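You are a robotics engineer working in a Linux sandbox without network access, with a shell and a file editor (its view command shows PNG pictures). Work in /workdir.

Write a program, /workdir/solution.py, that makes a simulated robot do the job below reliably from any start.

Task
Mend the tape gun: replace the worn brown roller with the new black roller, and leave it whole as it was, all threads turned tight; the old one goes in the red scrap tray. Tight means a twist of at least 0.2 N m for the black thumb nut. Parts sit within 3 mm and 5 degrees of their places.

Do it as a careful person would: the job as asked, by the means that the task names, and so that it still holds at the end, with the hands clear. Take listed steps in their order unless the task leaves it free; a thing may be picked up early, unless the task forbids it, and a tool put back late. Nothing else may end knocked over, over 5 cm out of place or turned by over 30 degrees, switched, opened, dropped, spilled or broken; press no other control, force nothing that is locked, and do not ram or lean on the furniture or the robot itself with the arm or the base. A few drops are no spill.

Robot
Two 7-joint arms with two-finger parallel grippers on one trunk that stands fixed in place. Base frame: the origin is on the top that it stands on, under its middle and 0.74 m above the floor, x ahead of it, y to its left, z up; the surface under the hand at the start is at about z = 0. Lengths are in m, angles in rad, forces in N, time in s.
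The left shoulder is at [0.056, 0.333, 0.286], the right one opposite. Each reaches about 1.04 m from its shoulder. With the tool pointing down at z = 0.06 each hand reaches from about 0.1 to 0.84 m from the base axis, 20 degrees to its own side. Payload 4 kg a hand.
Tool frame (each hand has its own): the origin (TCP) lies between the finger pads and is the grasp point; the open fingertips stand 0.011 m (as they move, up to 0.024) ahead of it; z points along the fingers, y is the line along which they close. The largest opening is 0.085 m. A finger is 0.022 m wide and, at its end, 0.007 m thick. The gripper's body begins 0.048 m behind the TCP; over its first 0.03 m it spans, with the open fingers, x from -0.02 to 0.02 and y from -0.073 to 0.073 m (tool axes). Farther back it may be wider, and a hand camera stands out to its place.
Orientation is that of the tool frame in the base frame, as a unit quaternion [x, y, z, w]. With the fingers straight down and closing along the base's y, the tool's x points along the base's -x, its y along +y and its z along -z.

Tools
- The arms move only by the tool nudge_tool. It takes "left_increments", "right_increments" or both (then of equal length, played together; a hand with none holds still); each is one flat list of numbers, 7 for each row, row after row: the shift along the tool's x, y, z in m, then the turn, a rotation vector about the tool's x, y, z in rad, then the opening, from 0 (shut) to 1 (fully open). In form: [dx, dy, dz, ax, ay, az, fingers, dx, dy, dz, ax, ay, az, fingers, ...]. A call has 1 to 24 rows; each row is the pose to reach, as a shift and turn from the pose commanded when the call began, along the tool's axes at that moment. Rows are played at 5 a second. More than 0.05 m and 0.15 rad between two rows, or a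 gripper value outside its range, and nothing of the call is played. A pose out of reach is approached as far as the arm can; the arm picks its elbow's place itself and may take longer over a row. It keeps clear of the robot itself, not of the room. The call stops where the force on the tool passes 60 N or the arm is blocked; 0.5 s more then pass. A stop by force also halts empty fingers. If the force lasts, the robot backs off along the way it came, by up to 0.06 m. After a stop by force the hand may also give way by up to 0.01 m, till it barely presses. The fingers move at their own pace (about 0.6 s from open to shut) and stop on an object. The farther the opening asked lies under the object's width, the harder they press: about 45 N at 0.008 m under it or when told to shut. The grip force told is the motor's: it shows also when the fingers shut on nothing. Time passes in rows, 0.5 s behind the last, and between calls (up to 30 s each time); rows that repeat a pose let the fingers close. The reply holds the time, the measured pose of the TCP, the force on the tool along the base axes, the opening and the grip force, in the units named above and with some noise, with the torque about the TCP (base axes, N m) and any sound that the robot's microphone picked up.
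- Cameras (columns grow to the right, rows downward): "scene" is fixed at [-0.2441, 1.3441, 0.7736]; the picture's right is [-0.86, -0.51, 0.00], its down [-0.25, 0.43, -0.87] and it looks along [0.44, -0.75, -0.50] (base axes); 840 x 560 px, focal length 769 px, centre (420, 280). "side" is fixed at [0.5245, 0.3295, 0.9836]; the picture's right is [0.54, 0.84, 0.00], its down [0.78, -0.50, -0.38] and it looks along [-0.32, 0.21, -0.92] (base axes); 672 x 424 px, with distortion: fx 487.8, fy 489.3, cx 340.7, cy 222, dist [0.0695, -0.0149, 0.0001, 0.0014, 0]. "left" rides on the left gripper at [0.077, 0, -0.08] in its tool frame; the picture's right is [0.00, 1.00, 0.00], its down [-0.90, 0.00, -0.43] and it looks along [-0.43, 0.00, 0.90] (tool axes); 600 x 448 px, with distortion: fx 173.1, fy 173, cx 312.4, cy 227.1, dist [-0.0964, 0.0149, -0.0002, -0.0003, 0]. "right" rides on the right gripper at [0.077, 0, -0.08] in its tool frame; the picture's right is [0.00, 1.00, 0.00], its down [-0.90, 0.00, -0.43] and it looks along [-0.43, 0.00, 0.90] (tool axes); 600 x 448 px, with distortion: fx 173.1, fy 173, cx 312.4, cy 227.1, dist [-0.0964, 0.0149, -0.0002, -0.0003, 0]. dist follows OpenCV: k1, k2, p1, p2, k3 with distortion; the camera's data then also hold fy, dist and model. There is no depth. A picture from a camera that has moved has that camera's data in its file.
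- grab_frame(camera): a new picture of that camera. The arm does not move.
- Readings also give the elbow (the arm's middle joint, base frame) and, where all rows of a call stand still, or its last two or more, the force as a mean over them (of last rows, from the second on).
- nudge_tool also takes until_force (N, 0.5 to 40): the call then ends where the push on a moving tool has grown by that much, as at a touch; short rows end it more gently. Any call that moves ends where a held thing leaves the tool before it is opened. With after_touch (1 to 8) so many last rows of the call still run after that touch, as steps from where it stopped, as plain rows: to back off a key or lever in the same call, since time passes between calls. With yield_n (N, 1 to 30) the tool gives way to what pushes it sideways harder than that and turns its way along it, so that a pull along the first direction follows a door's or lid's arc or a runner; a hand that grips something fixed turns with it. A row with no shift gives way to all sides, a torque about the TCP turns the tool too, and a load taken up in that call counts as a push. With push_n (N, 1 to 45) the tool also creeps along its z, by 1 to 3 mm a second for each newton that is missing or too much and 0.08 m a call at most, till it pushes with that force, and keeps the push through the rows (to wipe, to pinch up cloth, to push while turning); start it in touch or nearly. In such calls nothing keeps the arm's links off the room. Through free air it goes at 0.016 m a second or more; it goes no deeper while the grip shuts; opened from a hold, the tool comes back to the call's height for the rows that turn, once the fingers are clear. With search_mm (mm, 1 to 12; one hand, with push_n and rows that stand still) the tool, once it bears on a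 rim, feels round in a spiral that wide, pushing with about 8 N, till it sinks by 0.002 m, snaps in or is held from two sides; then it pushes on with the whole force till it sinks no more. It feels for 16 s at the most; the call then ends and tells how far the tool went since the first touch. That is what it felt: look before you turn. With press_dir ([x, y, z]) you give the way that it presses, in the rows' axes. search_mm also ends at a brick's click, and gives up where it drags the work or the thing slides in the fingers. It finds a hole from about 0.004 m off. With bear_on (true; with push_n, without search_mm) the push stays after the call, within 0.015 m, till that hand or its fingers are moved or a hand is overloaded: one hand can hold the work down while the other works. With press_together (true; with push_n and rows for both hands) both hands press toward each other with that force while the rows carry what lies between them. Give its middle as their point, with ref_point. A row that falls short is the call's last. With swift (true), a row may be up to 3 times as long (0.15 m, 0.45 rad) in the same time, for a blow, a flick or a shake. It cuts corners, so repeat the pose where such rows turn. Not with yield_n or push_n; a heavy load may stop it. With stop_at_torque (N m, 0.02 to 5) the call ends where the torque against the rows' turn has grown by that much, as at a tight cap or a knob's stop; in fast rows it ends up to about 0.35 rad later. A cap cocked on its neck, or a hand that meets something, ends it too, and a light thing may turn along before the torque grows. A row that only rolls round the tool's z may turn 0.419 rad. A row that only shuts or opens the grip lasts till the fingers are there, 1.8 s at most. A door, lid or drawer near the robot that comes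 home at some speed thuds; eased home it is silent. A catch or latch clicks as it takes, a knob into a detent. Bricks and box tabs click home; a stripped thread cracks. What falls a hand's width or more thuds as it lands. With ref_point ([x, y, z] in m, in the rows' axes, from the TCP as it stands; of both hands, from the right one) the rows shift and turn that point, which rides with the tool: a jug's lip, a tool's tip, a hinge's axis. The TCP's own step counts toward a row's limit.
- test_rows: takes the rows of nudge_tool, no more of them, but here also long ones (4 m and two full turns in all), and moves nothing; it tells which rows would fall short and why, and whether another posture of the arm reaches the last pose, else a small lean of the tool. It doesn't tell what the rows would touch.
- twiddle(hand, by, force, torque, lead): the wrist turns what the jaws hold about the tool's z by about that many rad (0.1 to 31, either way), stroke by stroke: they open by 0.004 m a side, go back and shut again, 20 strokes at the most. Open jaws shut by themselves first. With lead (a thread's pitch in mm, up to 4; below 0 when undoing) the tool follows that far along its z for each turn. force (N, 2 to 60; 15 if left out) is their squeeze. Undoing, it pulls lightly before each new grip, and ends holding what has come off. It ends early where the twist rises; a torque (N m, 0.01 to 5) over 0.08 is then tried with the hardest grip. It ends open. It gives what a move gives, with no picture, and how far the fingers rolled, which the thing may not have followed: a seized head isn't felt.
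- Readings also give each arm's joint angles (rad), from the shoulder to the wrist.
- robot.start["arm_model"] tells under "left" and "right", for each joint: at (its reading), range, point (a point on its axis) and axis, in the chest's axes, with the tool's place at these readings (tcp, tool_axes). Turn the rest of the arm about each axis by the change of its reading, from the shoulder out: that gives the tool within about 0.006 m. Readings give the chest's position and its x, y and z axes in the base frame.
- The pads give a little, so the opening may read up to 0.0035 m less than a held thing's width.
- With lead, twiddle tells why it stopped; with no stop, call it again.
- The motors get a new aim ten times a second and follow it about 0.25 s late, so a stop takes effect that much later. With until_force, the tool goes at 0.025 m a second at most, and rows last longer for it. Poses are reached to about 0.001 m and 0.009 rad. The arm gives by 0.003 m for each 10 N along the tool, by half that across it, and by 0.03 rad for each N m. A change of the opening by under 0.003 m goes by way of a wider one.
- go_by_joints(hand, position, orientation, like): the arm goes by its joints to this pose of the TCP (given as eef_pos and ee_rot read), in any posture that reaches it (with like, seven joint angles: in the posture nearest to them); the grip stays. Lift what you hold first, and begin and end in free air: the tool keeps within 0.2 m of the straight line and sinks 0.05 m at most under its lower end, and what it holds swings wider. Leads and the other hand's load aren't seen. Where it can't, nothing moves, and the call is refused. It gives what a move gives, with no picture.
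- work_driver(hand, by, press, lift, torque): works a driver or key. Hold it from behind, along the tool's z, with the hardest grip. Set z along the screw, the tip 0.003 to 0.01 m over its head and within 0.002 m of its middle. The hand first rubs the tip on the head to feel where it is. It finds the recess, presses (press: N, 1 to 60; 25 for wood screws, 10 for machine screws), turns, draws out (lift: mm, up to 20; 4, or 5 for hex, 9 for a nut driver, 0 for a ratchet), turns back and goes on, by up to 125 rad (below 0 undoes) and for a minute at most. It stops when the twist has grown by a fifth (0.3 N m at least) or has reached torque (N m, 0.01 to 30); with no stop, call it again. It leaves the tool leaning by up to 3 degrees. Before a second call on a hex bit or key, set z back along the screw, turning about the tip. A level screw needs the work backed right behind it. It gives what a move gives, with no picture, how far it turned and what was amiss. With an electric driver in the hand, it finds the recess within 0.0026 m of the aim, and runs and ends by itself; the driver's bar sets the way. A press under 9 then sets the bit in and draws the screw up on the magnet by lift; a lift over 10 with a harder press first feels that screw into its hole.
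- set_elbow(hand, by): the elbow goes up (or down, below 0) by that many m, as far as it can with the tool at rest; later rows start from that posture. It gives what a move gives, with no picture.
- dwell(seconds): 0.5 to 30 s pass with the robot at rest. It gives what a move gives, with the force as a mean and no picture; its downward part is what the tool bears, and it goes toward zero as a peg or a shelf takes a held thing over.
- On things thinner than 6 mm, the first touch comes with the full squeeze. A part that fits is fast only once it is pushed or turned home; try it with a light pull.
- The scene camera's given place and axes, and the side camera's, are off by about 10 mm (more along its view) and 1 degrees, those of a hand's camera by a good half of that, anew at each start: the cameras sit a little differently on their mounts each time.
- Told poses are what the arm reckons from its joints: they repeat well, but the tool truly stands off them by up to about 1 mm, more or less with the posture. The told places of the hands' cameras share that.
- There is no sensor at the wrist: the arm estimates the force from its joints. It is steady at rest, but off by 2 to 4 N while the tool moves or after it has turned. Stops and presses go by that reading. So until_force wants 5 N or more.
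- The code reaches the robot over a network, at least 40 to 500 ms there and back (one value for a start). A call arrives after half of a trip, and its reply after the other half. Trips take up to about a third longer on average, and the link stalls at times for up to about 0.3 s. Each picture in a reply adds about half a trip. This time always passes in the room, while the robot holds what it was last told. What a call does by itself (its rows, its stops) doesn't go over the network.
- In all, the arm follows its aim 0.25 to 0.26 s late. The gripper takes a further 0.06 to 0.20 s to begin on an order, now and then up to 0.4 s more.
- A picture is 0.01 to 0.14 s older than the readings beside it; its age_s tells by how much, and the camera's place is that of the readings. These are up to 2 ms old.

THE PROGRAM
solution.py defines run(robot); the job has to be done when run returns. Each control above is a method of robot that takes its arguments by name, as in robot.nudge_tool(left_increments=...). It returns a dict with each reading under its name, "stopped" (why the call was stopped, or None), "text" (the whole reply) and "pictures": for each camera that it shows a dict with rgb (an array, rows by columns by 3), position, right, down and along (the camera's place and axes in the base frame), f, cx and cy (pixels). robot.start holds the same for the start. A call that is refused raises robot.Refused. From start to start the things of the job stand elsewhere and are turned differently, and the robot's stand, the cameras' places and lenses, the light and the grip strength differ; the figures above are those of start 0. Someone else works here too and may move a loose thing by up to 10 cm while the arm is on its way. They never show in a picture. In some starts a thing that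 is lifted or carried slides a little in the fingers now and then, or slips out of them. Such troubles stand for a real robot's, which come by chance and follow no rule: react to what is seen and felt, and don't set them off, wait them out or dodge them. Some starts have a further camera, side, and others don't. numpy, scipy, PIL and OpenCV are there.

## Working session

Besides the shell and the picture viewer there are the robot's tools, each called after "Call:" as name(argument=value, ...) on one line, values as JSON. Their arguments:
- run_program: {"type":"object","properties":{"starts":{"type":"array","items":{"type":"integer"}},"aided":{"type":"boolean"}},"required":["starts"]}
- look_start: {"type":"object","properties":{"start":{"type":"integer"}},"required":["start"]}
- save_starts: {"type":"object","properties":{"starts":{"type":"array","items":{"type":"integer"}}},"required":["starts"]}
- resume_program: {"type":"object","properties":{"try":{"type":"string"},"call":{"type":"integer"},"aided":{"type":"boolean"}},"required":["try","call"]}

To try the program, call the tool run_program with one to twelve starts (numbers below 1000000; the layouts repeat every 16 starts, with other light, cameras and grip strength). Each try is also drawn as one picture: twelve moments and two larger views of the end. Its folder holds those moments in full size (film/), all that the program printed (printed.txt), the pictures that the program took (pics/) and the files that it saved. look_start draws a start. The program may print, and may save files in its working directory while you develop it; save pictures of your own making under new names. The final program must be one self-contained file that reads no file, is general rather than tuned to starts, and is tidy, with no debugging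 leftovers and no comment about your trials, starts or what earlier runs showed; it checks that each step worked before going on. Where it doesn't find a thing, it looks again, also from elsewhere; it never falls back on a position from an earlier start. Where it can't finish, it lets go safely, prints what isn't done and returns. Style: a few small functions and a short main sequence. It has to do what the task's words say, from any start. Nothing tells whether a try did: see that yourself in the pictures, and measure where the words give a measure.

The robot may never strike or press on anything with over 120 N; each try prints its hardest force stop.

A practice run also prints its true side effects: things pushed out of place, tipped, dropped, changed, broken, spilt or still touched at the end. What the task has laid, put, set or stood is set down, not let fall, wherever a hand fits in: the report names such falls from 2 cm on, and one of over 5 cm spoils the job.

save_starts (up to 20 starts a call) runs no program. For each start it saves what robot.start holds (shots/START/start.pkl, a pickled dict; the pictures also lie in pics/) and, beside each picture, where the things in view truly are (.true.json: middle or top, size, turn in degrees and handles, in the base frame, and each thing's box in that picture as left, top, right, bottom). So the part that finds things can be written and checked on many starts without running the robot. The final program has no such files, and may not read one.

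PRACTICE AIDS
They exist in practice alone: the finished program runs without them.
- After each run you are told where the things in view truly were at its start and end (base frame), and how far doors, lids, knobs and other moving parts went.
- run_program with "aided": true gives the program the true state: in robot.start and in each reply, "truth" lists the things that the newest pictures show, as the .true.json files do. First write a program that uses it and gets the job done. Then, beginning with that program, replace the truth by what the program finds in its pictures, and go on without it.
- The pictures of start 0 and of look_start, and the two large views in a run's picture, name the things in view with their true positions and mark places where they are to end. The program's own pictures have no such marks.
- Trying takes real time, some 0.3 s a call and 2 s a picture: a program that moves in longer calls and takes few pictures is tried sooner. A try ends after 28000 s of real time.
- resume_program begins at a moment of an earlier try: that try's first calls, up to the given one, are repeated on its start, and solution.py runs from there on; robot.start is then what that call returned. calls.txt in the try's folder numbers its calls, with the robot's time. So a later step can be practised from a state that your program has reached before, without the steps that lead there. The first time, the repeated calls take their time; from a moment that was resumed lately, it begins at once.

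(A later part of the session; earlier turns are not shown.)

```bash
cd /workdir; cat src/a_geometry.py src/b_things.py src/c_vision.py
```

```text
"""Mends the tape gun: takes off its thumb nuts, cover and guard, puts the worn roller in the scrap
tray, fits the new roller, puts everything back and tightens the nuts.

Things are found by their colour and measured by fitting the outline of a simple model to the
pictures of the hand's camera. Lengths are in m and angles in rad, unless said otherwise.
"""
import copy
from functools import cached_property
from itertools import islice, pairwise, product
from operator import itemgetter

import cv2
import numpy as np
from scipy import ndimage
from scipy.optimize import least_squares
from scipy.spatial.transform import Rotation

MM, DEG = 0.001, np.pi / 180
inv, norm, first = np.linalg.inv, np.linalg.norm, itemgetter(0)


class Trouble(Exception):
    """A step did not go as expected; it is begun again from what is seen then."""


# ---------------------------------------------------------------- poses (4 x 4 matrices)

def pose(x=0.0, y=0.0, z=0.0, rx=0.0, ry=0.0, rz=0.0):
    T = np.eye(4)
    T[:3, 3] = x, y, z
    T[:3, :3] = cv2.Rodrigues(np.array([rx, ry, rz], float))[0]
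    return T


def parts_of(T):
    """The shift and the rotation vector of a pose."""
    return np.r_[T[:3, 3], Rotation.from_matrix(T[:3, :3]).as_rotvec()]


def apply(T, points):
    return np.asarray(points) @ T[:3, :3].T + T[:3, 3]


def raised(T, height):
    return pose(z=height) @ T


def heading_of(T):
    return np.arctan2(T[1, 0], T[0, 0])


def upright(T):
    return T[2, 2] > 0.9


def wrap(angle):
    return (angle + np.pi) % (2 * np.pi) - np.pi


def nearby(T, limit):
    """The pose shifted about the bench by up to limit, the least shift first."""
    steps = np.arange(-limit, limit + MM, 10 * MM)
    return (pose(x, y) @ T for x, y in sorted(((x, y) for x in steps for y in steps), key=norm))


# ---------------------------------------------------------------- shapes

class Prism:
    """A convex prism of one colour: an anticlockwise outline between two heights, in mm."""

    def __init__(self, outline, low, high, colour=None):
        xy = np.array(outline, float) * MM
        n = len(xy)
        i, j = np.arange(n), (np.arange(n) + 1) % n
        out = (xy[j] - xy) @ [[0, -1], [1, 0]]
        out /= norm(out, axis=1)[:, None]
        self.colour = colour
        self.corners = np.r_[np.c_[xy, [low * MM] * n], np.c_[xy, [high * MM] * n]]
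        self.normals = np.r_[np.c_[out, np.zeros(n)], [[0, 0, -1], [0, 0, 1]]]
        self.offsets = np.r_[(out * xy).sum(1), -low * MM, high * MM]
        # Each edge: its two corners, then the faces to its left and right.
        self.edges = np.r_[np.c_[i, j, i, [n] * n], np.c_[i + n, j + n, [n + 1] * n, i],
                           np.c_[j, j + n, i, j]]

    def shifted(self, shift):
        twin = copy.copy(self)
        twin.corners, twin.offsets = self.corners + shift, self.offsets + self.normals @ shift
        return twin

    def silhouette(self, eye):
        """Points along the outline as seen from eye, and the outward directions there."""
        facing = self.normals @ eye > self.offsets
        edges = self.edges[facing[self.edges[:, 2]] != facing[self.edges[:, 3]]]
        a, b = self.corners[edges[:, 0]], self.corners[edges[:, 1]]
        out = np.cross(b - a, eye - a) * np.where(facing[edges[:, 2]], 1, -1)[:, None]
        counts = np.ceil(norm(b - a, axis=1) / (2.5 * MM)).astype(int)
        k = np.repeat(np.arange(len(edges)), counts)
        along = np.concatenate([(np.arange(c) + 0.5) / c for c in counts])[:, None]
        return a[k] + (b - a)[k] * along, (out / norm(out, axis=1)[:, None])[k]

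    def crossing(self, eye, points, margin=0.0):
        """Where each ray from eye through a point enters (the point is at 1); inf if it misses."""
        room = self.offsets + margin * (self.normals[:, 2] == 0) - self.normals @ eye
        rate = (points - eye) @ self.normals.T + 1e-12
        enter = np.where(rate < 0, room / rate, 0).max(1)
        leave = np.where(rate > 0, room / rate, np.inf).min(1)
        return np.where(enter < leave, enter, np.inf)


def disc(x, y, radius, sides=24):
    angles = np.arange(sides) * 2 * np.pi / sides
    return np.c_[np.cos(angles), np.sin(angles)] * radius / np.cos(np.pi / sides) + [x, y]


def box(x0, x1, y0, y1):
    return [(x0, y0), (x1, y0), (x1, y1), (x0, y1)]


# ---------------------------------------------------------------- the things of the job

PERCH = 59 * MM  # about how high a thing lies that has fallen onto the gun


class Thing:
    """A rigid thing and where it was last seen. Its first prism bears its main colour."""

    def __init__(self, name, shape, symmetry=1):
        self.name, self.shape, self.colour, self.pose = name, shape, shape[0].colour, None
        self.symmetry = symmetry  # it looks the same in so many turns about its z

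    def corners(self):
        return np.concatenate([prism.corners for prism in self.shape])

    def contains(self, points, margin):
        local = apply(inv(self.pose), points)
        return np.any([(local @ p.normals.T < p.offsets + margin).all(1) for p in self.shape], 0)

    def resting(self, T, floor=0.0):
        return raised(T, floor - apply(T, self.corners())[:, 2].min())

    def attitudes(self):
        return [np.eye(4)]


class Part(Thing):
    """A part of the gun. In mm: its seat in the gun's frame, the height of the pins it goes over,
    the point where it is gripped, its width there, the fingers' opening to take it, and the length
    of its thread. Unless turn says otherwise, the fingers close along its y."""

    def __init__(self, name, shape, seat, pins, grip, width, opening, thread=0, turn=0,
                 symmetry=1, sides=()):
        super().__init__(name, shape, symmetry)
        self.seat, self.rise = pose(*np.multiply(seat, MM)), (pins - seat[2]) * MM
        self.grip, self.width, self.opening = np.multiply(grip, MM), width * MM, opening * MM
        self.thread, self.turn = thread * MM, turn
        self.sides = sides  # the directions in its frame that point down when it has fallen over
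        self.mounted = None  # its pose in the gun's frame while it is on the gun

    @property
    def height(self):
        return self.mounted[2, 3] - self.seat[2, 3]

    def attitudes(self):
        """The ways in which it can rest: on the bench, upright first, or on top of the gun."""
        turns = [Rotation.align_vectors([0, 0, -1], side)[0].as_rotvec() for side in self.sides]
        return [np.eye(4), *(self.resting(pose(0, 0, 0, *turn)) for turn in turns), pose(z=PERCH)]


def tape_gun():
    """The bare gun. Its frame: on the bench between the two studs, x toward the tape roll."""
    plate = [(-48.1, 17.1), (-48.0, -20.3), (-13.4, -57.7), (96.9, -49.5), (148.4, -23.9),
             (159.2, -8.5), (159.1, 41.1), (144.4, 57.4), (91.6, 73.8), (-14.0, 57.6)]
    handle = [(45, -47), (63, -131), (95, -124), (77, -40)]
    pins = [Prism(disc(*at, 8), 4, top, 'steel')
            for *at, top in ((0, 42, 4, 71), (0, -42, 4, 71), (-26, -2, 3, 60))]
    return Thing('tape gun', [Prism(plate, 0, 4, 'orange'), Prism(handle, 0, 34, 'dark'), *pins,
                              Prism(disc(102.1, 14.2, 53.5), 4, 50.4, 'tan'),
                              Prism(disc(102.1, 14.2, 37, 48), 50.5, 50.6, 'orange')])


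def thumb_nut(y):
    shape = [Prism(disc(0, 0, 12.9), 3.3, 12.9, 'black'), Prism(disc(0, 0, 7, 8), 0, 3.3, 'dark')]
    return Part('thumb nut', shape, seat=(0, y, 59), pins=71.5, grip=(0, 0, 8.5), width=24,
                opening=35, thread=5.7, symmetry=8, sides=[(1, 0, 0)])


def side_cover():
    shape = [Prism(box(-40, 18, -56, 56), 0, 4, 'orange'), Prism(box(-4, 4, -20, 20), 4, 16, 'orange')]
    shape += [Prism(disc(x, y, 3.7, 12), 4.1, 4.2, 'hole') for x, y in ((0, 42), (0, -42), (-26, -2))]
    return Part('side cover', shape, seat=(0, 0, 55), pins=71.5, grip=(0, 0, 13), width=8,
                opening=19, turn=90 * DEG)


def blue_guard():
    flap = [(-41, 61.3), (-6.5, 44.5), (-5, 47.5), (-39.5, 64.3)]
    walls = box(-2, 2, -40, 40), disc(0, 42, 8.3), disc(0, -42, 8.3), flap
    shape = [Prism(wall, 0, 51, 'blue') for wall in walls] + [Prism(box(-18, 2, -22, 18), 47, 51, 'blue')]
    return Part('blue guard', shape, seat=(0, 0, 4), pins=71.5, grip=(-17, -2, 46), width=40,
                opening=48, sides=[(1, 0, 0), (-0.95, -0.3, 0.04)])


def roller(name, colour):
    shape = [Prism(disc(0, 0, 13.85), 0, 46, colour), Prism(disc(0, 0, 6.5), 46.1, 46.2, 'white')]
    return Part(name, shape, seat=(-26, -2, 4), pins=60, grip=(0, 0, 32), width=28,
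                opening=39, symmetry=24, sides=[(1, 0, 0)])


def scrap_tray():
    half = np.array([(64, -44), (64, 44), (59, 49), (-59, 49)])
    return Thing('red scrap tray', [Prism(np.r_[half, -half], 0, 22, 'red')], 2)


def gripper(tool, width, spare=1):
    """The hand's own fingers and body, with some mm to spare."""
    gap = width / MM / 2
    tip = 25 - 13 * (gap / 42.5) ** 2.5
    links = ((gap - spare / 2, gap + 7 + 2 * spare, -16, tip), (gap + 4, gap + 24, -20, tip - 18),
             (min(gap, 16) - 1, gap + 45, -48, -16))
    fingers = [Prism(box(-11 - spare, 11 + spare, *span), low, high, 'dark')
               for inner, outer, low, high in links for span in ((inner, outer), (-outer, -inner))]
    hand = Thing('hand', [*fingers, Prism(box(-22, 22, -75, 75), -80, -46, 'dark')])
    hand.pose = tool
    return hand


# ---------------------------------------------------------------- seeing

# Weights of red, green and blue under which a colour stands out from its surroundings.
CONTRAST = {'orange': (1, -1, 0), 'red': (0.5, -1, 0), 'hole': (-1, 1, 0), 'blue': (-0.5, -0.5, 1),
            'black': (-0.5, -0.5, 0), 'brown': (-1.5, 0.5, 0), 'white': (0.3, 0.3, 0.4)}
# Ranges of hue (degrees), saturation and brightness, once the bench is scaled to BENCH_RGB.
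COLOURS = {'bench': (15, 65, 0.13, 0.40, 105, 999), 'brown': (15, 65, 0.25, 0.55, 45, 150),
           'tan': (28, 60, 0.55, 1, 60, 999), 'orange': (6, 28, 0.5, 1, 45, 999),
           'red': (-20, 6, 0.45, 1, 45, 999), 'green': (95, 170, 0.35, 1, 35, 999),
           'blue': (-135, -30, 0.22, 1, 35, 999), 'dark': (-180, 180, 0, 0.5, 0, 85),
           'grey': (-180, 180, 0, 0.2, 0, 115)}
GROUNDS = 'bench', 'brown', 'red', 'green', 'orange'  # what a thing can stand on; shade looks brown
BENCH_RGB = np.array([200, 182, 150])
CELL, CORNER = 2 * MM, np.array([-0.1, -1.1])
BENCH = np.pad(np.moveaxis(np.mgrid[:500, :1100], 0, -1) * CELL + CORNER, ((0, 0), (0, 0), (0, 1)))
SEEN, SURE = 0.55, 0.77  # the share of its outline that a thing must show where expected, and elsewhere
BLEED = 0.5  # pixels by which all of a thing's edges may show too far in or out
FLAT = (10 * MM, 10 * MM, 0, 0, 0, 10 * DEG)  # how a thing that stands on the bench may be off
ON_PINS = (0.2 * MM, 0.2 * MM, 5 * MM, 0, 0, 0)  # and one that is on its pins


class View:
    """A picture and its camera. A hand's camera shares that hand's mount correction."""

    def __init__(self, picture, mount=np.eye(4), blinds=()):
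        self.lens, self.mount, self.blinds = picture, mount, list(blinds)
        self.told = np.eye(4)
        self.told[:3] = np.transpose([picture[key] for key in ('right', 'down', 'along', 'position')])
        self.rgb = cv2.GaussianBlur(picture['rgb'].astype(np.float32), (0, 0), 0.6)
        rgb = self.sample(self.pixels(BENCH[75:350:6, 250:950:6])).reshape(-1, 3)
        rgb = rgb[rgb.min(1) > 35]
        warmth = rgb[:, 0] / rgb[:, 2]
        if len(rgb) > 20:
            self.rgb *= BENCH_RGB / np.median(rgb[warmth >= np.median(warmth)], 0)

    @property
    def eye(self):
        return (self.told @ self.mount)[:3, 3]

    def pixels(self, points):
        lens = self.lens
        k1, k2, p1, p2, k3 = lens.get('dist', np.zeros(5))
        local = apply(inv(self.told @ self.mount), points)
        x, y = np.moveaxis(np.clip(local[..., :2] / np.maximum(local[..., 2:], MM), -2.6, 2.6), -1, 0)
        r = x * x + y * y
        gain = np.maximum(1 + r * (k1 + r * (k2 + r * k3)), 0.7)
        u = x * gain + 2 * p1 * x * y + p2 * (r + 2 * x * x)
        v = y * gain + 2 * p2 * x * y + p1 * (r + 2 * y * y)
        return np.stack([lens['f'] * u + lens['cx'], lens.get('fy', lens['f']) * v + lens['cy']], -1)

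    def sample(self, pixels):
        """The picture's values at a table of pixels; nan outside it."""
        values = cv2.remap(self.rgb, pixels.astype(np.float32), None, cv2.INTER_CUBIC)
        inside = (pixels > 2) & (pixels < np.array(self.rgb.shape[1::-1]) - 3)
        return np.where(inside.all(-1, keepdims=True), np.maximum(values, 1), np.nan)

    def colours(self, points):
        """For each colour, at which of a table of points the picture shows it."""
        rgb = self.sample(self.pixels(points))
        hue, saturation, value = np.moveaxis(cv2.cvtColor(rgb, cv2.COLOR_RGB2HSV), -1, 0)
        hue = (hue + 180) % 360 - 180
        masks = {name: (h0 <= hue) & (hue < h1) & (s0 <= saturation) & (saturation <= s1)
                 & (v0 <= value) & (value < v1) for name, (h0, h1, s0, s1, v0, v1) in COLOURS.items()}
        dark = masks['dark'] | (value < 30)
        return {**masks, 'dark': dark, 'black': dark | masks['grey'], 'any': value > 0}

    @cached_property
    def map(self):
        """The picture's colours, cast onto the cells of the bench."""
        return self.colours(BENCH)

    def cells(self, points):
        """The cells of the bench that lie behind these points."""
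        eye = self.eye
        behind = eye[:2] + (points[:, :2] - eye[:2]) * eye[2] / np.maximum(eye[2] - points[:, 2:], 0.01)
        return np.round((behind - CORNER) / CELL).astype(np.int32)

    def paint(self, prisms):
        """Draws prisms, each with its pose and its shade, onto the cells of the bench."""
        canvas = np.zeros(BENCH.shape[:2], np.uint8)
        for prism, T, shade in prisms:
            hull = cv2.convexHull(self.cells(apply(T, prism.corners))[:, ::-1].copy())
            cv2.fillConvexPoly(canvas, hull, int(shade))
        return canvas

    def cover(self, things):
        """The cells of the bench that these things hide."""
        return self.paint((prism, thing.pose, 1) for thing in things for prism in thing.shape) > 0


def at_cells(values, points):
    cells = np.clip((points[:, :2] - CORNER) / CELL, 0, np.array(values.shape) - 1).astype(int)
    return values[cells[:, 0], cells[:, 1]]


def grown(mask, cells):
    return cv2.dilate(np.uint8(mask), np.ones((2 * cells + 1,) * 2)) > 0


def broad(mask, cells):
    """The mask without its narrow parts."""
    return grown(~grown(~mask, cells), cells)


def distance_from(mask):
    return ndimage.distance_transform_edt(~mask) * CELL


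def overlap(mask, stencil):
    """How many cells of the mask the stencil covers, for each shift of the stencil."""
    return cv2.filter2D(np.float32(mask), -1, np.float32(stencil), borderType=cv2.BORDER_CONSTANT)


def candidates(view, thing, others, rest=np.eye(4)):
    """Poses, resting as given, in which the thing would explain a patch of its colour; with scores."""
    hidden = view.paint((prism, other.pose, 1) for other in others + view.blinds for prism in other.shape
                        if prism.colour == thing.colour or other.pose[2, 3] + prism.corners[-1, 2] > 0.03)
    seen = view.map['any'] & ~grown(hidden, 2)
    clutter = seen & ~np.any([view.map[colour] for colour in GROUNDS if colour != thing.colour], 0)
    patches, _ = ndimage.label(grown(view.map[thing.colour] & seen, 1))
    corners = apply(rest, thing.corners())
    middle, span = (corners.min(0) + corners.max(0)) / 2, norm(np.ptp(corners, axis=0)) / CELL
    layers = sorted(thing.shape, key=lambda prism: apply(rest, prism.corners)[:, 2].max())
    shades = {colour: shade for shade, colour in enumerate({prism.colour for prism in layers}, 1)}
    for label, window in enumerate(ndimage.find_objects(patches), 1):
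        cells = np.argwhere(patches[window] == label) + [window[0].start, window[1].start]
        if not 0.05 < len(cells) / span ** 2 < 3:
            continue
        behind = np.r_[cells.mean(0) * CELL + CORNER, 0]
        centre = behind + (view.eye - behind) * middle[2] / view.eye[2]
        near = tuple(slice(max(int(cell - span), 0), int(cell + span)) for cell in cells.mean(0))
        scored = []
        for turn in np.arange(0, 360 / (thing.symmetry if upright(rest) else 1), 15) * DEG:
            T = pose(*centre, rz=turn) @ pose(*-middle) @ rest
            drawn = view.paint((prism, T, shades[prism.colour]) for prism in layers)[near]
            alike = sum(overlap(view.map[colour][near] & seen[near], drawn == shade)
                        for colour, shade in shades.items() if colour in view.map)
            shown = np.maximum(overlap(seen[near], drawn > 0), 0.7 * np.count_nonzero(drawn))
            score = alike / (1 + shown + overlap(clutter[near], grown(drawn, 5) & (drawn == 0)))
            shift = np.unravel_index(score.argmax(), score.shape) - np.array(score.shape) // 2
            scored.append((score.max(), pose(*shift * CELL * (1 - middle[2] / view.eye[2])) @ T))
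        least = 0.45 if rest[2, 3] else 0.3
        yield from (found for found in sorted(scored, key=first)[-2:] if found[0] > least)


def floor_under(view, thing, T):
    """The height that a thing stands at: that of the bench, or of a tray's floor or the gun's plate."""
    corners = apply(T, thing.corners())
    around = view.colours((corners * 1.8 - corners.mean(0) * 0.8)[None] * [1, 1, 0])
    higher = sum(around[colour].sum() for colour in ('red', 'green', 'orange') if colour != thing.colour)
    return 4 * MM if higher > around['bench'].sum() else 0.0


def visible_outline(view, thing, T, others):
    """The points of the outline that should show as edges, their outward ways and their contrasts."""
    eye = apply(inv(T), view.eye)
    outlines = [(prism, *prism.silhouette(eye)) for prism in thing.shape if prism.colour in CONTRAST]
    owners = np.array([prism for prism, points, _ in outlines for _ in points])
    points, out = (np.concatenate([outline[i] for outline in outlines]) for i in (1, 2))
    depth, backdrop = np.full(len(points), np.inf), np.full(len(points), None)
    for shape, U in [(thing.shape, T), *((other.shape, other.pose) for other in others + view.blinds)]:
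        for prism in shape:
            enter = prism.crossing(apply(inv(U), view.eye), apply(inv(U) @ T, points), 1.5 * MM)
            nearer = (enter < depth) & (owners != prism)
            depth[nearer], backdrop[nearer] = enter[nearer], prism.colour
    keep = (depth > 0.99) & (backdrop != [prism.colour for prism in owners])
    return points[keep], out[keep], np.array([CONTRAST[prism.colour] for prism in owners])[keep]


def match_edges(view, thing, T, others, reach):
    """Outline points, the way across the outline, and the edge found within reach pixels (or nan)."""
    points, out, contrast = visible_outline(view, thing, T, others)
    if not len(points):
        return points, np.zeros((0, 2)), np.zeros((0, 2))
    along = np.cross(out, points - apply(inv(T), view.eye))
    at = view.pixels(apply(T, points))
    across = (view.pixels(apply(T, points + along * MM)) - at) @ [[0, 1], [-1, 0]]
    across /= norm(across, axis=1)[:, None] + 1e-12
    steps = np.arange(-reach - 1, reach + 1.01, 0.125)
    rgb = view.sample(at[:, None] + across[:, None] * steps[:, None])
    level = (rgb * contrast[:, None]).sum(2)
    shown = rgb.max((1, 2)) > 70  # neither outside the picture nor lost in the dark
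    fall = (level[:, :-16] - level[:, 16:])[shown]
    best = fall.argmax(1)
    sharp = (fall.max(1) > 15) & (best > 0) & (best < fall.shape[1] - 1)
    offset = np.where(sharp, steps[best + 8], np.nan)
    return points[shown], across[shown], at[shown] + across[shown] * offset[:, None]


def fit(views, thing, T, others, spread=FLAT, frame=None, mount_spread=(0,) * 6, reaches=(6, 3, 2)):
    """Moves the pose T, within about spread along the frame's axes, till the outline lies on the
    pictures' edges. Returns the share of the outline that does, and the pose."""
    frame = pose(*T[:3, 3]) if frame is None else frame
    spread, mount = np.r_[spread, mount_spread, BLEED], views[0].mount
    told, free = mount.copy(), np.zeros(np.count_nonzero(spread))

    def moved(values):
        change = np.zeros(len(spread))
        change[spread > 0] = values * spread[spread > 0]
        mount[:] = told @ pose(*change[6:12])
        return frame @ pose(*change[:6]) @ inv(frame) @ T

    def misses(values):
        U = moved(values)
        off = [((view.pixels(apply(U, points)) - edge) * across).sum(1)
               for view, (points, across, edge) in zip(views, matches)]
        return np.nan_to_num(np.concatenate(off) + BLEED * values[-1], nan=9)

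    def costs(values):
        off = misses(values) * 5 / reach
        return np.r_[np.sign(off) * np.sqrt(np.log1p(off ** 2)), 1.5 * values]

    for reach in reaches:
        matches = [match_edges(view, thing, moved(free), others, reach) for view in views]
        free = least_squares(costs, free, max_nfev=25).x
    off = misses(free)
    return np.sum(abs(off) < 1.0) / max(len(off), 8), moved(free)


def track(views, thing, T, others, reaches=(6, 3, 2)):
    """Fits a thing that rests near T. Returns the share of its outline that is seen, and its pose."""
    spread = np.multiply(FLAT, [1] * 5 + [thing.symmetry <= 2 or not upright(T)])
    if T[2, 3] - thing.resting(T)[2, 3] > PERCH / 2:
        spread[2:5] = np.multiply((8 * MM, 6 * DEG, 6 * DEG), len(views) > 1)
    elif isinstance(thing, Part):
        T = thing.resting(T, floor_under(views[-1], thing, T))
    return fit(views, thing, T, others, spread, reaches=reaches)
```

```bash
cd /workdir; ls runs | grep 032; cat runs/032_start128/printed.txt; grep -n "STEP" runs/032_start128/log.txt; cat dev/t30.py; cat dev/hooks.py
```

```text
032_start122
032_start123
032_start124
032_start125
032_start126
032_start127
032_start128
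032_start129
032_start130
032_start131
032_start132
032_start133
put_on: the blue guard was not seen where it had been
tighten: a thumb nut does not get tight
tighten: a thumb nut does not get tight
1:[0 0s] STEP unscrew thumb nut rt 0
101:[202 317s] STEP unscrew thumb nut rt 616
186:[329 521s] STEP set_aside side cover rt 1035
195:[362 564s] STEP set_aside blue guard rt 1110
204:[395 606s] STEP scrap worn roller rt 1198
214:[417 639s] STEP put_on new roller rt 1275
230:[440 674s] STEP put_on blue guard rt 1358
254:[479 723s] STEP put_on side cover rt 1468
269:[502 753s] STEP screw_on thumb nut rt 1529
308:[590 895s] STEP screw_on thumb nut rt 1840
354:[679 1042s] STEP tighten thumb nut rt 2206
910:[1189 1599s] STEP tighten thumb nut rt 4125
1118:[1353 1769s] STEP put_back tape gun rt 4705
1128:[1363 1784s] STEP withdraw rt 4734
import re,sys,glob
for d in sorted(sum((glob.glob(a) for a in sys.argv[1:]),[])):
    s=open(d+'/log.txt').read()
    for k,seg in enumerate(s.split('STEP tighten')[1:]):
        W=seg.split('WRENCH')[:-1]
        P=[re.findall(r'PRESS (\S+) (\S+) (\S+)(?: rel (\S+))?',w) for w in W]
        print(d[5:],k,len(W),' | '.join(' '.join(f"{p[3]}:{float(p[2])-float(w[2][2]):.2f}" for p in w[2:][-6:]) for w in P[-2:]))
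    for seg in s.split('STEP screw_on')[1:]:
        m=re.search(r'SLIDE_HOME True.*true (\S+)d.*\n(?:.*\n)*?.*fit tape gun.*true (\S+)d.*\n.*fit thumb nut.*true (\S+)d',seg)
        if m: print('   placed at rel',int(m[3])-int(m[2]),end='')
    print()


# ======== dev hooks
import time as _t, traceback as _tb, pickle as _pk
_T0=_t.time(); _LOG=open('log.txt','w'); _S=dict(t=0,n=0,truth=[],b=None,pic=0)
def log(*a): print(f"[{_S['n']} {_S['t']:.0f}s]",*a,file=_LOG,flush=True)
_print=print
def print(*a,**k):
    if 'file' not in k: log('!!',*a)
    _print(*a,**k)
_OFF={'tape gun':('orange tape gun',(56.1,-29.1,36)),'thumb nut':('black thumb nut',(0,0,6.5)),'side cover':('orange side cover',(-11,0,8)),'blue guard':('blue guard',(-16.1,6.5,25.2)),'worn roller':('worn brown roller',(0,0,23)),'new roller':('new black roller',(0,0,23)),'red scrap tray':('red scrap tray',(0,0,11))}
def _f(v,d=1): return '('+' '.join(f'{x:.{d}f}' for x in np.ravel(v))+')'
def _err(th,T=None):
    T=th.pose if T is None else T
    if T is None: return 'None'
    n,o=_OFF[th.name]; c=apply(T,np.array(o)*MM); ts=[t for t in _S['truth'] if t['name']==n and 'centre' in t]
    s=f"{_f(T[:3,3]/MM)} {heading_of(T)/DEG:.1f}d tilt {np.degrees(np.arccos(min(1,T[2,2]))):.1f}"
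    if ts:
        t=min(ts,key=lambda t:norm(c-t['centre'])); s+=f" err {_f((c-t['centre'])/MM)} true {t['yaw']:.0f}d {t['tilt']}"
    return s
def _rel(nut):
    n=min((t for t in _S['truth'] if t['name']=='black thumb nut'),key=lambda t:norm(nut.pose[:3,3]-t['centre']),default=None)
    g=[t for t in _S['truth'] if t['name']=='orange tape gun']
    return f"rel {(n['yaw']-g[0]['yaw']+180)%360-180:.0f}" if n and g else ''
class _Robot:
    def __init__(s,r): s.r=r; s.start=r.start; s.Refused=r.Refused; _S['truth']=r.start.get('truth',[])
    def __getattr__(s,name):
        def f(**k):
            r=getattr(s.r,name)(**k); _S['n']+=1; _S['t']=r.get('t',_S['t'])
            if r.get('truth'):
                for t in r['truth']:
                    old=[norm(np.subtract(o['centre'],t['centre'])) for o in _S['truth'] if o['name']==t['name'] and 'centre' in o and 'centre' in t]
                    h=_S['b'] and _S['b'].hand; held=h and h.part and _OFF[h.part.name][0]==t['name']
                    if old and min(old)>0.005 and not held: log('   MOVED',t['name'],t['centre'],t['yaw'],t['tilt'],f'by {min(old)*1000:.0f}')
                _S['truth']=r['truth']
            if name=='grab_frame': _S['pic']+=1
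            if name=='test_rows' and 'short' in r['text']: log('   test',r['text'][:130])
            if name=='nudge_tool':
                side='left' if 'left_increments' in k else 'right'; o={a:b for a,b in k.items() if 'incr' not in a and a!='press_dir'}
                extra=[l[:170] for l in r['text'].split('\n') if not l.startswith(('left_','right_','left joints','right joints','chest','t:')) and 'as much as was asked' not in l and ('stops so far' not in l or l!=_S.get('so'))]
                _S['so']=([l for l in r['text'].split('\n') if 'stops so far' in l]+[0])[0]
                if r['stopped'] or extra or 'push_n' in k: log('   call',o,_f(np.array(r[side+'_eef_pos'])/MM),'F',r[side+'_contact_force'],'T',r[side+'_wrist_torque'][2],'w',r[side+'_width'],r[side+'_gripper_force'],'STOP' if r['stopped'] else '',extra or '')
            return r
        return f
def _wrap(owner,name,before=None,after=None):
    g=owner[name] if isinstance(owner,dict) else getattr(owner,name)
    def f(*a,**k):
        if before: before(*a,**k)
        r=g(*a,**k)
        if after: after(r,*a,**k)
        return r
    f.__name__=name
    owner.__setitem__(name,f) if isinstance(owner,dict) else setattr(owner,name,f)
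_FITS=[]
def _afterfit(r,views,th,T,others,spread=FLAT,*a,**k):
    log(f"  p{_S['pic']} fit",th.name,''.join(c for c,s in zip('xyzabc',spread) if s),f'{r[0]:.2f}',_err(th,r[1]),'mount '+_f(parts_of(views[0].mount)/([MM]*3+[DEG]*3),2) if 'mount_spread' in k else '')
    v=views[-1]; _FITS.append(dict(pic=_S['pic'],name=th.name,share=r[0],T=r[1],T0=T,spread=spread,told=v.told,mount=v.mount.copy(),others=[(o.name,o.pose) for o in others],truth=_S['truth'],width=_S['b'].hand.reading('width'),tool=_S['b'].hand.pose,calib='mount_spread' in k))
_wrap(globals(),'fit',after=_afterfit)
_wrap(globals(),'attempt',before=lambda b,s,*t:(_S.update(b=b),log('STEP',s.__name__,*[x.name for x in t],f'rt {_t.time()-_T0:.0f}')),after=lambda *a:_pk.dump(_FITS,open('fits.pkl','wb')))
_wrap(globals(),'carry',after=lambda r,b,p,g,l:log('  CARRY',p.name,len(g),'goals ->',None if r is None else _err(p)+f" h {heading_of(b.hand.pose)/DEG:.0f} lean {np.degrees(np.arcsin(b.hand.pose[2,0])):.0f}"))
_wrap(Bench,'use',before=lambda b,h:h is b.hand or log(' USE',h.side,_err(b.gun)))
for _n in ('take','feed','slide_home'):
    _wrap(globals(),_n,after=lambda r,b,*a,n=_n:log(' ',n.upper(),r if isinstance(r,(bool,np.bool_)) else '',_err(b.hand.part),'tool',_f(b.hand.pose[:3,3]/MM),f"h {heading_of(b.hand.pose)/DEG:.0f} lean {np.degrees(np.arcsin(b.hand.pose[2,0])):.0f} w {b.hand.reading('width')} g {b.hand.reading('gripper_force')}"))
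_wrap(globals(),'slide_gun',before=lambda b,g:log(' SLIDE',_f((g-b.gun.pose)[:2,3]/MM)))
_wrap(globals(),'wrench',after=lambda r,b,n,*a,**k:log('  WRENCH',a,r,_err(n)))
def _afterplay(r,h,steps,**k):
    if len(steps)==2 and steps[0][1]==0: log('  PRESS',f"{h.pose[2,3]/MM:.1f}",h.push(),h.reading('wrist_torque')[2],*[_rel(n) for n in _S['b'].nuts if n.pose is not None and norm((n.pose-h.pose)[:2,3])<0.02])
_wrap(Hand,'play',after=_afterplay)
_SEARCH=[]
def _aftersearch(r,b,views,th,*a):
    if not isinstance(th,Part): return
    enc=lambda v:dict({k:x for k,x in v.lens.items() if k!='rgb'},png=cv2.imencode('.png',v.lens['rgb'])[1],mount=v.mount.copy(),tool=v.blinds[0].pose)
    if sum(s['name']==th.name and s['lost']==_S.get('lost') for s in _SEARCH)<6:
        _SEARCH.append(dict(name=th.name,index=b.parts.index(th),lost=_S.get('lost'),pic=_S['pic'],views=[enc(v) for v in views],width=b.hand.reading('width'),found=th.pose,gun=b.gun.pose,parts=[(p.pose,p.mounted) for p in b.parts],truth=_S['truth'],where=_S.get('where')))
        _pk.dump(_SEARCH,open('search.pkl','wb'))
_wrap(Bench,'search',after=_aftersearch)
_wrap(Hand,'play',before=lambda h,*a,**k:h.part and _S.update(lost=_S['n'],where=h.part.pose))
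_run=run
def run(robot):
    try: _run(_Robot(robot)); log('END',f'rt {_t.time()-_T0:.0f}')
    except BaseException: log(_tb.format_exc()); _pk.dump(_FITS,open('fits.pkl','wb')); raise
```

```bash
cd /workdir; sed -n 269,420p runs/032_start128/log.txt | cut -c1-190
```

```text
[502 753s] STEP screw_on thumb nut rt 1529
[508 758s]   p147 fit thumb nut xy 1.00 (99.6 590.7 0.0) 13.5d tilt 0.0 err (-0.4 1.7 -0.5) true -10d 0 
[510 760s]   p148 fit thumb nut xy 1.00 (99.9 590.2 0.0) 13.5d tilt 0.0 err (-0.1 1.2 -0.5) true -10d 0 
[513 765s]   TAKE  (99.9 590.2 0.0) 13.5d tilt 0.0 err (-0.1 1.2 -0.5) true -9d 2 tool (100.5 589.9 26.3) h 59 lean 0 w 0.0241 g 37.5
[514 768s]   CARRY thumb nut 1 goals -> (227.6 568.8 123.8) 57.8d tilt 0.5 err (-0.4 0.8 0.3) true 35d 1 h 103 lean 0
[515 768s]   p149 fit thumb nut xyzb 1.00 (228.1 568.7 124.2) 57.8d tilt 0.6 err (0.1 0.8 0.7) true 35d 1 
[515 768s]   p149 fit tape gun xyc 1.00 (236.5 528.0 0.0) 13.5d tilt 0.0 err (0.9 0.8 0.0) true 14d 0 
[517 771s]   p150 fit thumb nut xyzb 1.00 (226.7 568.6 75.6) 58.6d tilt 0.4 err (0.7 0.5 0.1) true 36d 1 
[517 771s]   p150 fit tape gun xyc 0.99 (237.3 528.6 0.0) 13.2d tilt 0.0 err (1.5 1.0 0.0) true 14d 0 
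[520 775s]   FEED True (227.6 569.6 66.9) 58.2d tilt 0.1 err (0.6 0.6 0.4) true 36d 2 tool (226.5 569.8 93.0) h 103 lean 0 w 0.0241 g 37.2
[521 775s]   p151 fit thumb nut xyzb 0.81 (227.5 569.7 66.7) 58.2d tilt 0.4 err (0.5 0.6 0.2) true 36d 2 
[521 775s]   p151 fit tape gun xyc 0.99 (237.5 529.4 0.0) 12.8d tilt 0.0 err (1.6 1.4 0.0) true 13d 0 
[522 777s]    call {'until_force': 6} (226.4 569.8 90.9) F [-0.2, -0.2, -1.1] T -0.05 w 0.0241 37.1 STOP 
[522 777s]   SLIDE_HOME True (227.3 569.6 64.6) 58.2d tilt 0.4 err (1.3 0.6 0.1) true 36d 0 tool (226.4 569.8 90.9) h 103 lean 0 w 0.0241 g 37.1
[525 780s]   p152 fit tape gun xyc 1.00 (237.8 529.6 0.0) 12.5d tilt 0.0 err (0.9 1.3 0.0) true 13d 0 
[525 780s]   p152 fit thumb nut xyz 0.91 (228.2 570.5 65.4) 12.5d tilt 0.0 err (1.2 1.5 0.9) true 35d 0 
[527 781s]   p153 fit tape gun xyc 1.00 (237.4 529.2 0.0) 12.7d tilt 0.0 err (0.5 1.1 0.0) true 13d 0 
[529 783s]   p154 fit tape gun xyc 1.00 (237.4 529.2 0.0) 12.6d tilt 0.0 err (0.5 1.0 0.0) true 13d 0 
[534 792s]   p155 fit tape gun xyc 0.98 (237.9 531.1 0.0) 11.5d tilt 0.0 err (0.6 0.8 0.0) true 12d 0 
[537 798s]   p156 fit tape gun xyc 1.00 (237.2 530.9 0.0) 11.4d tilt 0.0 err (0.9 0.5 0.0) true 12d 0 
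[540 804s]   p157 fit tape gun xyc 1.00 (237.2 529.6 0.0) 11.7d tilt 0.0 err (0.0 0.5 0.0) true 12d 0 
[543 809s]   p158 fit tape gun xyc 1.00 (237.1 530.4 0.0) 11.2d tilt 0.0 err (0.8 0.7 0.0) true 12d 0 
[546 815s]   p159 fit tape gun xyc 1.00 (236.3 531.3 0.0) 10.8d tilt 0.0 err (0.9 1.2 0.0) true 11d 0 
[549 821s]   p160 fit tape gun xyc 1.00 (236.8 529.7 0.0) 11.1d tilt 0.0 err (0.4 0.9 0.0) true 11d 0 
[552 827s]   p161 fit tape gun xyc 0.98 (236.2 531.2 0.0) 10.3d tilt 0.0 err (0.6 0.6 0.0) true 11d 0 
[555 832s]   p162 fit tape gun xyc 1.00 (235.7 530.3 0.0) 10.4d tilt 0.0 err (0.1 0.8 0.0) true 11d 0 
[558 838s]   p163 fit tape gun xyc 1.00 (236.5 531.4 0.0) 9.5d tilt 0.0 err (0.7 0.9 0.0) true 10d 0 
[561 843s]   p164 fit tape gun xyc 1.00 (235.4 530.4 0.0) 9.6d tilt 0.0 err (0.6 1.1 0.0) true 10d 0 
[564 849s]   p165 fit tape gun xyc 1.00 (235.4 530.2 0.0) 9.5d tilt 0.0 err (0.6 0.8 0.0) true 10d 0 
[567 854s]   p166 fit tape gun xyc 0.98 (234.7 528.6 0.0) 9.8d tilt 0.0 err (0.9 0.5 0.0) true 10d 0 
[570 860s]   p167 fit tape gun xyc 0.99 (234.5 529.8 0.0) 9.0d tilt 0.0 err (0.5 0.8 0.0) true 9d 0 
[573 865s]   p168 fit tape gun xyc 1.00 (234.3 530.2 0.0) 8.4d tilt 0.0 err (-0.0 0.6 0.0) true 9d 0 
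[576 871s]   p169 fit tape gun xyc 1.00 (235.0 529.3 0.0) 8.3d tilt 0.0 err (0.8 0.6 0.0) true 9d 0 
[579 876s]   p170 fit tape gun xyc 1.00 (233.8 528.8 0.0) 8.4d tilt 0.0 err (0.6 1.1 0.0) true 9d 0 
[582 882s]   p171 fit tape gun xyc 1.00 (234.6 529.1 0.0) 8.1d tilt 0.0 err (1.3 1.3 0.0) true 8d 0 
[585 887s]   p172 fit tape gun xyc 0.99 (234.2 529.4 0.0) 7.6d tilt 0.0 err (0.7 1.0 0.0) true 8d 0 
[588 893s]   p173 fit tape gun xyc 1.00 (233.6 531.1 0.0) 7.1d tilt 0.0 err (-0.1 1.1 0.0) true 7d 0 
[590 895s]   p174 fit tape gun xyc 1.00 (233.8 530.9 0.0) 7.2d tilt 0.0 err (0.1 1.0 0.0) true 7d 0 
[590 895s]   p174 fit thumb nut xyz 0.90 (228.5 572.4 59.8) 7.2d tilt 0.0 err (0.5 1.4 -0.7) true 120d 0 
[590 895s] STEP screw_on thumb nut rt 1840
[596 901s]   p175 fit thumb nut xy 1.00 (110.2 670.9 0.0) 14.7d tilt 0.0 err (0.2 1.9 -0.5) true -7d 0 
[598 903s]   p176 fit thumb nut xy 1.00 (110.3 670.3 0.0) 14.7d tilt 0.0 err (0.3 1.3 -0.5) true -7d 0 
[601 908s]   TAKE  (110.3 670.3 0.0) 14.7d tilt 0.0 err (0.3 1.3 -0.5) true -7d 0 tool (110.3 670.8 27.0) h 60 lean 0 w 0.0241 g 37.9
[602 912s]   CARRY thumb nut 1 goals -> (239.8 488.7 122.0) 52.3d tilt 0.3 err (-0.2 0.7 -0.5) true 30d 1 h 97 lean -0
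[603 912s]   p177 fit thumb nut xyzb 1.00 (240.2 488.7 122.1) 52.3d tilt 0.2 err (0.2 0.7 -0.4) true 30d 1 
[603 912s]   p177 fit tape gun xyc 1.00 (234.0 531.5 0.0) 7.2d tilt 0.0 err (0.3 1.6 0.0) true 7d 0 
[605 915s]   p178 fit thumb nut xyzb 1.00 (239.5 490.3 76.4) 52.3d tilt 0.4 err (0.5 0.3 -0.1) true 30d 1 
[605 915s]   p178 fit tape gun xyc 0.99 (234.1 531.6 0.0) 7.1d tilt 0.0 err (0.4 1.7 0.0) true 7d 0 
[608 919s]    call {'until_force': 5} (238.6 490.4 97.0) F [-0.6, -0.3, -0.5] T -0.01 w 0.0241 38.6 STOP 
[609 920s]   FEED True (239.4 489.7 66.9) 52.3d tilt 0.3 err (0.5 0.6 -0.6) true 30d 1 tool (239.0 490.3 94.0) h 97 lean -0 w 0.0241 g 38.0
[610 920s]   p179 fit thumb nut xyzb 0.92 (239.5 489.7 66.7) 52.3d tilt 0.5 err (0.5 0.6 -0.8) true 30d 1 
[610 920s]   p179 fit tape gun xyc 0.97 (234.0 531.7 0.0) 7.1d tilt 0.0 err (1.3 1.8 0.0) true 7d 0 
[611 922s]    call {'until_force': 6} (239.3 490.6 91.7) F [-0.3, -0.6, 0.4] T 0.0 w 0.0241 38.0 STOP 
[611 922s]   SLIDE_HOME True (239.9 490.0 64.4) 52.3d tilt 0.4 err (0.9 0.9 -0.1) true 30d 0 tool (239.3 490.6 91.7) h 97 lean -0 w 0.0241 g 38.0
[614 926s]   p180 fit tape gun xyc 1.00 (234.2 532.5 0.0) 6.9d tilt 0.0 err (0.4 1.4 0.0) true 7d 0 
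[614 926s]   p180 fit thumb nut xyz 1.00 (239.3 490.8 65.4) 6.9d tilt 0.0 err (0.3 1.8 0.9) true 30d 0 
[616 928s]   p181 fit tape gun xyc 1.00 (234.2 532.6 0.0) 6.8d tilt 0.0 err (0.4 1.4 0.0) true 7d 0 
[618 929s]   p182 fit tape gun xyc 1.00 (234.4 532.9 0.0) 6.7d tilt 0.0 err (0.5 1.6 0.0) true 7d 0 
[623 939s]   p183 fit tape gun xyc 0.89 (235.6 535.8 0.0) 5.6d tilt 0.0 err (1.2 2.3 0.0) true 7d 0 
[626 945s]   p184 fit tape gun xyc 0.94 (234.7 535.1 0.0) 5.4d tilt 0.0 err (1.3 1.4 0.0) true 6d 0 
[629 951s]   p185 fit tape gun xyc 0.89 (235.7 535.4 0.0) 4.9d tilt 0.0 err (1.0 2.2 0.0) true 6d 0 
[632 956s]   p186 fit tape gun xyc 0.91 (235.4 534.5 0.0) 4.5d tilt 0.0 err (0.6 1.9 0.0) true 5d 0 
[635 962s]   p187 fit tape gun xyc 0.91 (236.0 536.6 0.0) 3.5d tilt 0.0 err (1.8 2.9 0.0) true 4d 0 
[637 968s]    MOVED new black roller [0.207, 0.534, 0.027] -80.0 0 by 5
[638 968s]   p188 fit tape gun xyc 0.80 (233.7 538.6 0.0) 1.7d tilt 0.0 err (0.6 1.1 0.0) true 2d 0 
[641 973s]   p189 fit tape gun xyc 0.82 (235.5 538.3 0.0) 1.4d tilt 0.0 err (1.3 1.5 0.0) true 2d 0 
[644 979s]   p190 fit tape gun xyc 0.91 (235.5 537.6 0.0) 1.6d tilt 0.0 err (0.4 2.1 0.0) true 2d 0 
[647 985s]   p191 fit tape gun xyc 0.92 (235.3 537.3 0.0) 1.1d tilt 0.0 err (0.9 2.2 0.0) true 2d 0 
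[650 990s]   p192 fit tape gun xyc 0.86 (236.2 538.1 0.0) 0.5d tilt 0.0 err (1.6 2.5 0.0) true 1d 0 
[653 996s]   p193 fit tape gun xyc 0.95 (238.3 535.9 0.0) 1.2d tilt 0.0 err (1.0 1.9 0.0) true 2d 0 
[656 1001s]   p194 fit tape gun xyc 0.96 (237.8 534.5 0.0) 1.2d tilt 0.0 err (0.5 1.6 0.0) true 2d 0 
[659 1007s]   p195 fit tape gun xyc 0.88 (237.9 534.5 0.0) 0.7d tilt 0.0 err (1.3 1.1 0.0) true 1d 0 
[662 1012s]   p196 fit tape gun xyc 0.85 (238.9 535.9 0.0) 0.4d tilt 0.0 err (1.2 2.2 0.0) true 1d 0 
[665 1018s]   p197 fit tape gun xyc 0.99 (236.6 534.0 0.0) -0.0d tilt 0.0 err (0.7 1.9 0.0) true 1d 0 
[667 1024s]    MOVED orange tape gun [0.297, 0.502, 0.036] 1.0 0 by 5
[667 1024s]    MOVED new black roller [0.214, 0.527, 0.027] -81.0 0 by 6
[667 1024s]    MOVED blue guard [0.224, 0.536, 0.029] 1.0 0 by 5
[667 1024s]    MOVED orange side cover [0.229, 0.53, 0.063] 2.0 1 by 5
[667 1024s]    MOVED black thumb nut [0.241, 0.488, 0.067] 23.0 0 by 5
[668 1024s]   p198 fit tape gun xyc 0.82 (241.4 533.1 0.0) 0.2d tilt 0.0 err (0.6 2.2 0.0) true 1d 0 
[671 1029s]   p199 fit tape gun xyc 0.86 (238.1 534.0 0.0) -0.3d tilt 0.0 err (1.1 1.5 0.0) true 0d 0 
[674 1035s]   p200 fit tape gun xyc 0.93 (239.4 535.7 0.0) -1.2d tilt 0.0 err (0.9 2.4 0.0) true 0d 0 
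[677 1040s]   p201 fit tape gun xyc 0.89 (238.8 533.9 0.0) -1.4d tilt 0.0 err (1.2 1.4 0.0) true -1d 0 
[679 1042s]   p202 fit tape gun xyc 1.00 (239.2 534.1 0.0) -1.5d tilt 0.0 err (1.5 1.6 0.0) true -1d 0 
[679 1042s]   p202 fit thumb nut xyz 1.00 (237.7 491.9 61.4) -1.5d tilt 0.0 err (0.7 1.9 0.9) true 111d 0 
[679 1042s] STEP tighten thumb nut rt 2206
[683 1047s]   p203 fit tape gun xyc 1.00 (238.6 532.9 0.0) -1.0d tilt 0.0 err (1.2 0.8 0.0) true -1d 0 
[685 1048s]   p204 fit tape gun xyc 1.00 (238.9 533.1 0.0) -1.2d tilt 0.0 err (1.4 0.9 0.0) true -1d 0 
[690 1056s]   PRESS 88.9 20.7 0.03 rel 112
[691 1057s]   PRESS 88.7 21.8 0.0 rel 112
[692 1058s]   PRESS 88.4 23.7 0.07 rel 112
[693 1060s]   PRESS 88.3 24.6 0.08 rel 103
[694 1060s]   p205 fit tape gun xyc 0.86 (238.9 534.0 0.0) -1.6d tilt 0.0 err (0.1 1.3 0.0) true -1d 0 
[694 1060s]   p205 fit tape gun xyc 0.85 (238.9 534.0 0.0) -1.6d tilt 0.0 err (0.1 1.3 0.0) true -1d 0 
[695 1061s]   PRESS 88.1 17.5 0.03 rel 94
[696 1061s]   p206 fit tape gun xyc 0.88 (239.1 533.8 0.0) -1.6d tilt 0.0 err (0.4 1.2 0.0) true -1d 0 
[696 1061s]   p206 fit tape gun xyc 0.88 (239.1 533.8 0.0) -1.6d tilt 0.0 err (0.4 1.2 0.0) true -1d 0 
[697 1063s]   PRESS 87.9 24.6 0.07 rel 85
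[698 1063s]   p207 fit tape gun xyc 0.89 (239.0 534.1 0.0) -1.5d tilt 0.0 err (0.4 0.5 0.0) true -1d 0 
[698 1063s]   p207 fit tape gun xyc 0.73 (238.7 534.2 0.0) -1.9d tilt 0.0 err (-0.2 0.3 0.0) true -1d 0 
[699 1065s]   PRESS 87.7 23.2 0.07 rel 76
[700 1065s]   p208 fit tape gun xyc 0.84 (239.2 533.9 0.0) -1.5d tilt 0.0 err (0.5 0.3 0.0) true -1d 0 
[700 1065s]   p208 fit tape gun xyc 0.75 (239.0 533.9 0.0) -1.7d tilt 0.0 err (0.2 0.1 0.0) true -1d 0 
[701 1066s]   PRESS 87.5 20.8 0.13 rel 67
[702 1066s]   p209 fit tape gun xyc 0.88 (239.3 534.2 0.0) -1.5d tilt 0.0 err (0.6 0.6 0.0) true -1d 0 
[702 1066s]   p209 fit tape gun xyc 0.68 (239.1 534.2 0.0) -1.8d tilt 0.0 err (0.3 0.4 0.0) true -1d 0 
[703 1068s]   PRESS 87.3 20.5 0.1 rel 58
[704 1068s]   p210 fit tape gun xyc 0.87 (239.6 534.2 0.0) -1.7d tilt 0.0 err (0.9 0.5 0.0) true -1d 0 
[704 1068s]   p210 fit tape gun xyc 0.87 (239.6 534.2 0.0) -1.7d tilt 0.0 err (0.8 0.5 0.0) true -1d 0 
[705 1070s]   PRESS 86.8 23.2 0.08 rel 49
[706 1070s]   p211 fit tape gun xyc 0.88 (239.7 534.4 0.0) -1.6d tilt 0.0 err (1.0 0.7 0.0) true -1d 0 
[706 1070s]   p211 fit tape gun xyc 0.18 (230.9 535.4 0.0) -12.2d tilt 0.0 err (-14.4 -7.8 0.0) true -1d 0 
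[707 1072s]   PRESS 86.4 21.0 0.18 rel 40
[708 1072s]   p212 fit tape gun xyc 0.91 (239.6 534.5 0.0) -1.5d tilt 0.0 err (0.9 0.9 0.0) true -1d 0 
[708 1072s]   p212 fit tape gun xyc 0.18 (231.3 535.5 0.0) -12.0d tilt 0.0 err (-13.8 -7.6 0.0) true -1d 0 
[709 1073s]   PRESS 85.8 23.6 0.04 rel 31
[710 1073s]   p213 fit tape gun xyc 0.90 (239.8 533.9 0.0) -1.4d tilt 0.0 err (1.2 0.4 0.0) true -1d 0 
[710 1073s]   p213 fit tape gun xyc 0.16 (231.5 535.2 0.0) -11.7d tilt 0.0 err (-13.5 -7.7 0.0) true -1d 0 
[711 1075s]   PRESS 85.5 22.4 0.22 rel 22
[712 1075s]   p214 fit tape gun xyc 0.86 (239.7 534.3 0.0) -1.5d tilt 0.0 err (1.0 0.8 0.0) true -1d 0 
[712 1075s]   p214 fit tape gun xyc 0.17 (232.0 535.3 0.0) -11.8d tilt 0.0 err (-13.0 -7.6 0.0) true -1d 0 
[714 1078s]   p215 fit tape gun xyc 0.97 (238.5 534.0 0.0) -1.4d tilt 0.0 err (0.9 1.6 0.0) true -1d 0 
[714 1078s]   WRENCH (1,) False (239.5 576.0 60.0) -1.4d tilt 0.0 err (0.5 1.0 0.5) true 21d 0
[717 1084s]   PRESS 88.3 18.3 0.05 rel 22
[718 1085s]   PRESS 88.2 21.8 0.04 rel 22
[719 1086s]   PRESS 88.0 22.3 0.1 rel 22
[720 1087s]   PRESS 87.8 23.2 0.02 rel 13
[721 1087s]   p216 fit tape gun xyc 0.90 (238.8 534.0 0.0) -1.3d tilt 0.0 err (0.2 0.6 0.0) true -1d 0 
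[721 1087s]   p216 fit tape gun xyc 0.90 (238.8 534.0 0.0) -1.3d tilt 0.0 err (0.2 0.6 0.0) true -1d 0 
[722 1089s]   PRESS 87.4 22.3 0.06 rel 4
[723 1089s]   p217 fit tape gun xyc 0.89 (238.9 534.0 0.0) -1.5d tilt 0.0 err (0.3 0.5 0.0) true -1d 0 
[723 1089s]   p217 fit tape gun xyc 0.89 (238.9 534.0 0.0) -1.5d tilt 0.0 err (0.3 0.5 0.0) true -1d 0 
[724 1091s]   PRESS 87.1 22.9 0.15 rel -5
[725 1091s]   p218 fit tape gun xyc 0.89 (239.1 534.0 0.0) -1.2d tilt 0.0 err (0.6 0.8 0.0) true -1d 0 
[725 1091s]   p218 fit tape gun xyc 0.77 (238.8 534.0 0.0) -1.6d tilt 0.0 err (0.1 0.4 0.0) true -1d 0 
[726 1092s]   PRESS 86.8 22.9 -0.03 rel -14
[727 1092s]   p219 fit tape gun xyc 0.87 (239.2 534.2 0.0) -1.2d tilt 0.0 err (0.7 0.9 0.0) true -1d 0 
[727 1092s]   p219 fit tape gun xyc 0.77 (239.1 534.3 0.0) -1.5d tilt 0.0 err (0.4 0.7 0.0) true -1d 0 
[728 1094s]   PRESS 86.6 21.3 0.05 rel -23
[729 1094s]   p220 fit tape gun xyc 0.84 (239.1 534.1 0.0) -1.5d tilt 0.0 err (0.5 0.6 0.0) true -1d 0 
[729 1094s]   p220 fit tape gun xyc 0.77 (239.1 534.0 0.0) -1.5d tilt 0.0 err (0.4 0.5 0.0) true -1d 0 
[730 1096s]   PRESS 86.3 20.5 0.06 rel -32
[731 1096s]   p221 fit tape gun xyc 0.87 (239.3 534.2 0.0) -1.5d tilt 0.0 err (0.6 0.6 0.0) true -1d 0 
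[731 1096s]   p221 fit tape gun xyc 0.86 (239.3 534.2 0.0) -1.5d tilt 0.0 err (0.6 0.6 0.0) true -1d 0 
[732 1098s]   PRESS 86.1 25.1 -0.01 rel -41
[733 1098s]   p222 fit tape gun xyc 0.89 (239.4 534.2 0.0) -1.4d tilt 0.0 err (0.8 0.7 0.0) true -1d 0 
[733 1098s]   p222 fit tape gun xyc 0.89 (239.4 534.2 0.0) -1.4d tilt 0.0 err (0.8 0.7 0.0) true -1d 0 
[734 1099s]   PRESS 85.8 23.5 0.01 rel -50
[735 1099s]   p223 fit tape gun xyc 0.89 (239.3 534.2 0.0) -1.3d tilt 0.0 err (0.7 0.8 0.0) true -1d 0 
[735 1099s]   p223 fit tape gun xyc 0.17 (230.9 535.7 0.0) -11.9d tilt 0.0 err (-14.2 -7.3 0.0) true -1d 0 
[736 1101s]   PRESS 85.6 21.6 0.01 rel -59
[737 1101s]   p224 fit tape gun xyc 0.91 (239.5 534.1 0.0) -1.3d tilt 0.0 err (0.9 0.7 0.0) true -1d 0 
```

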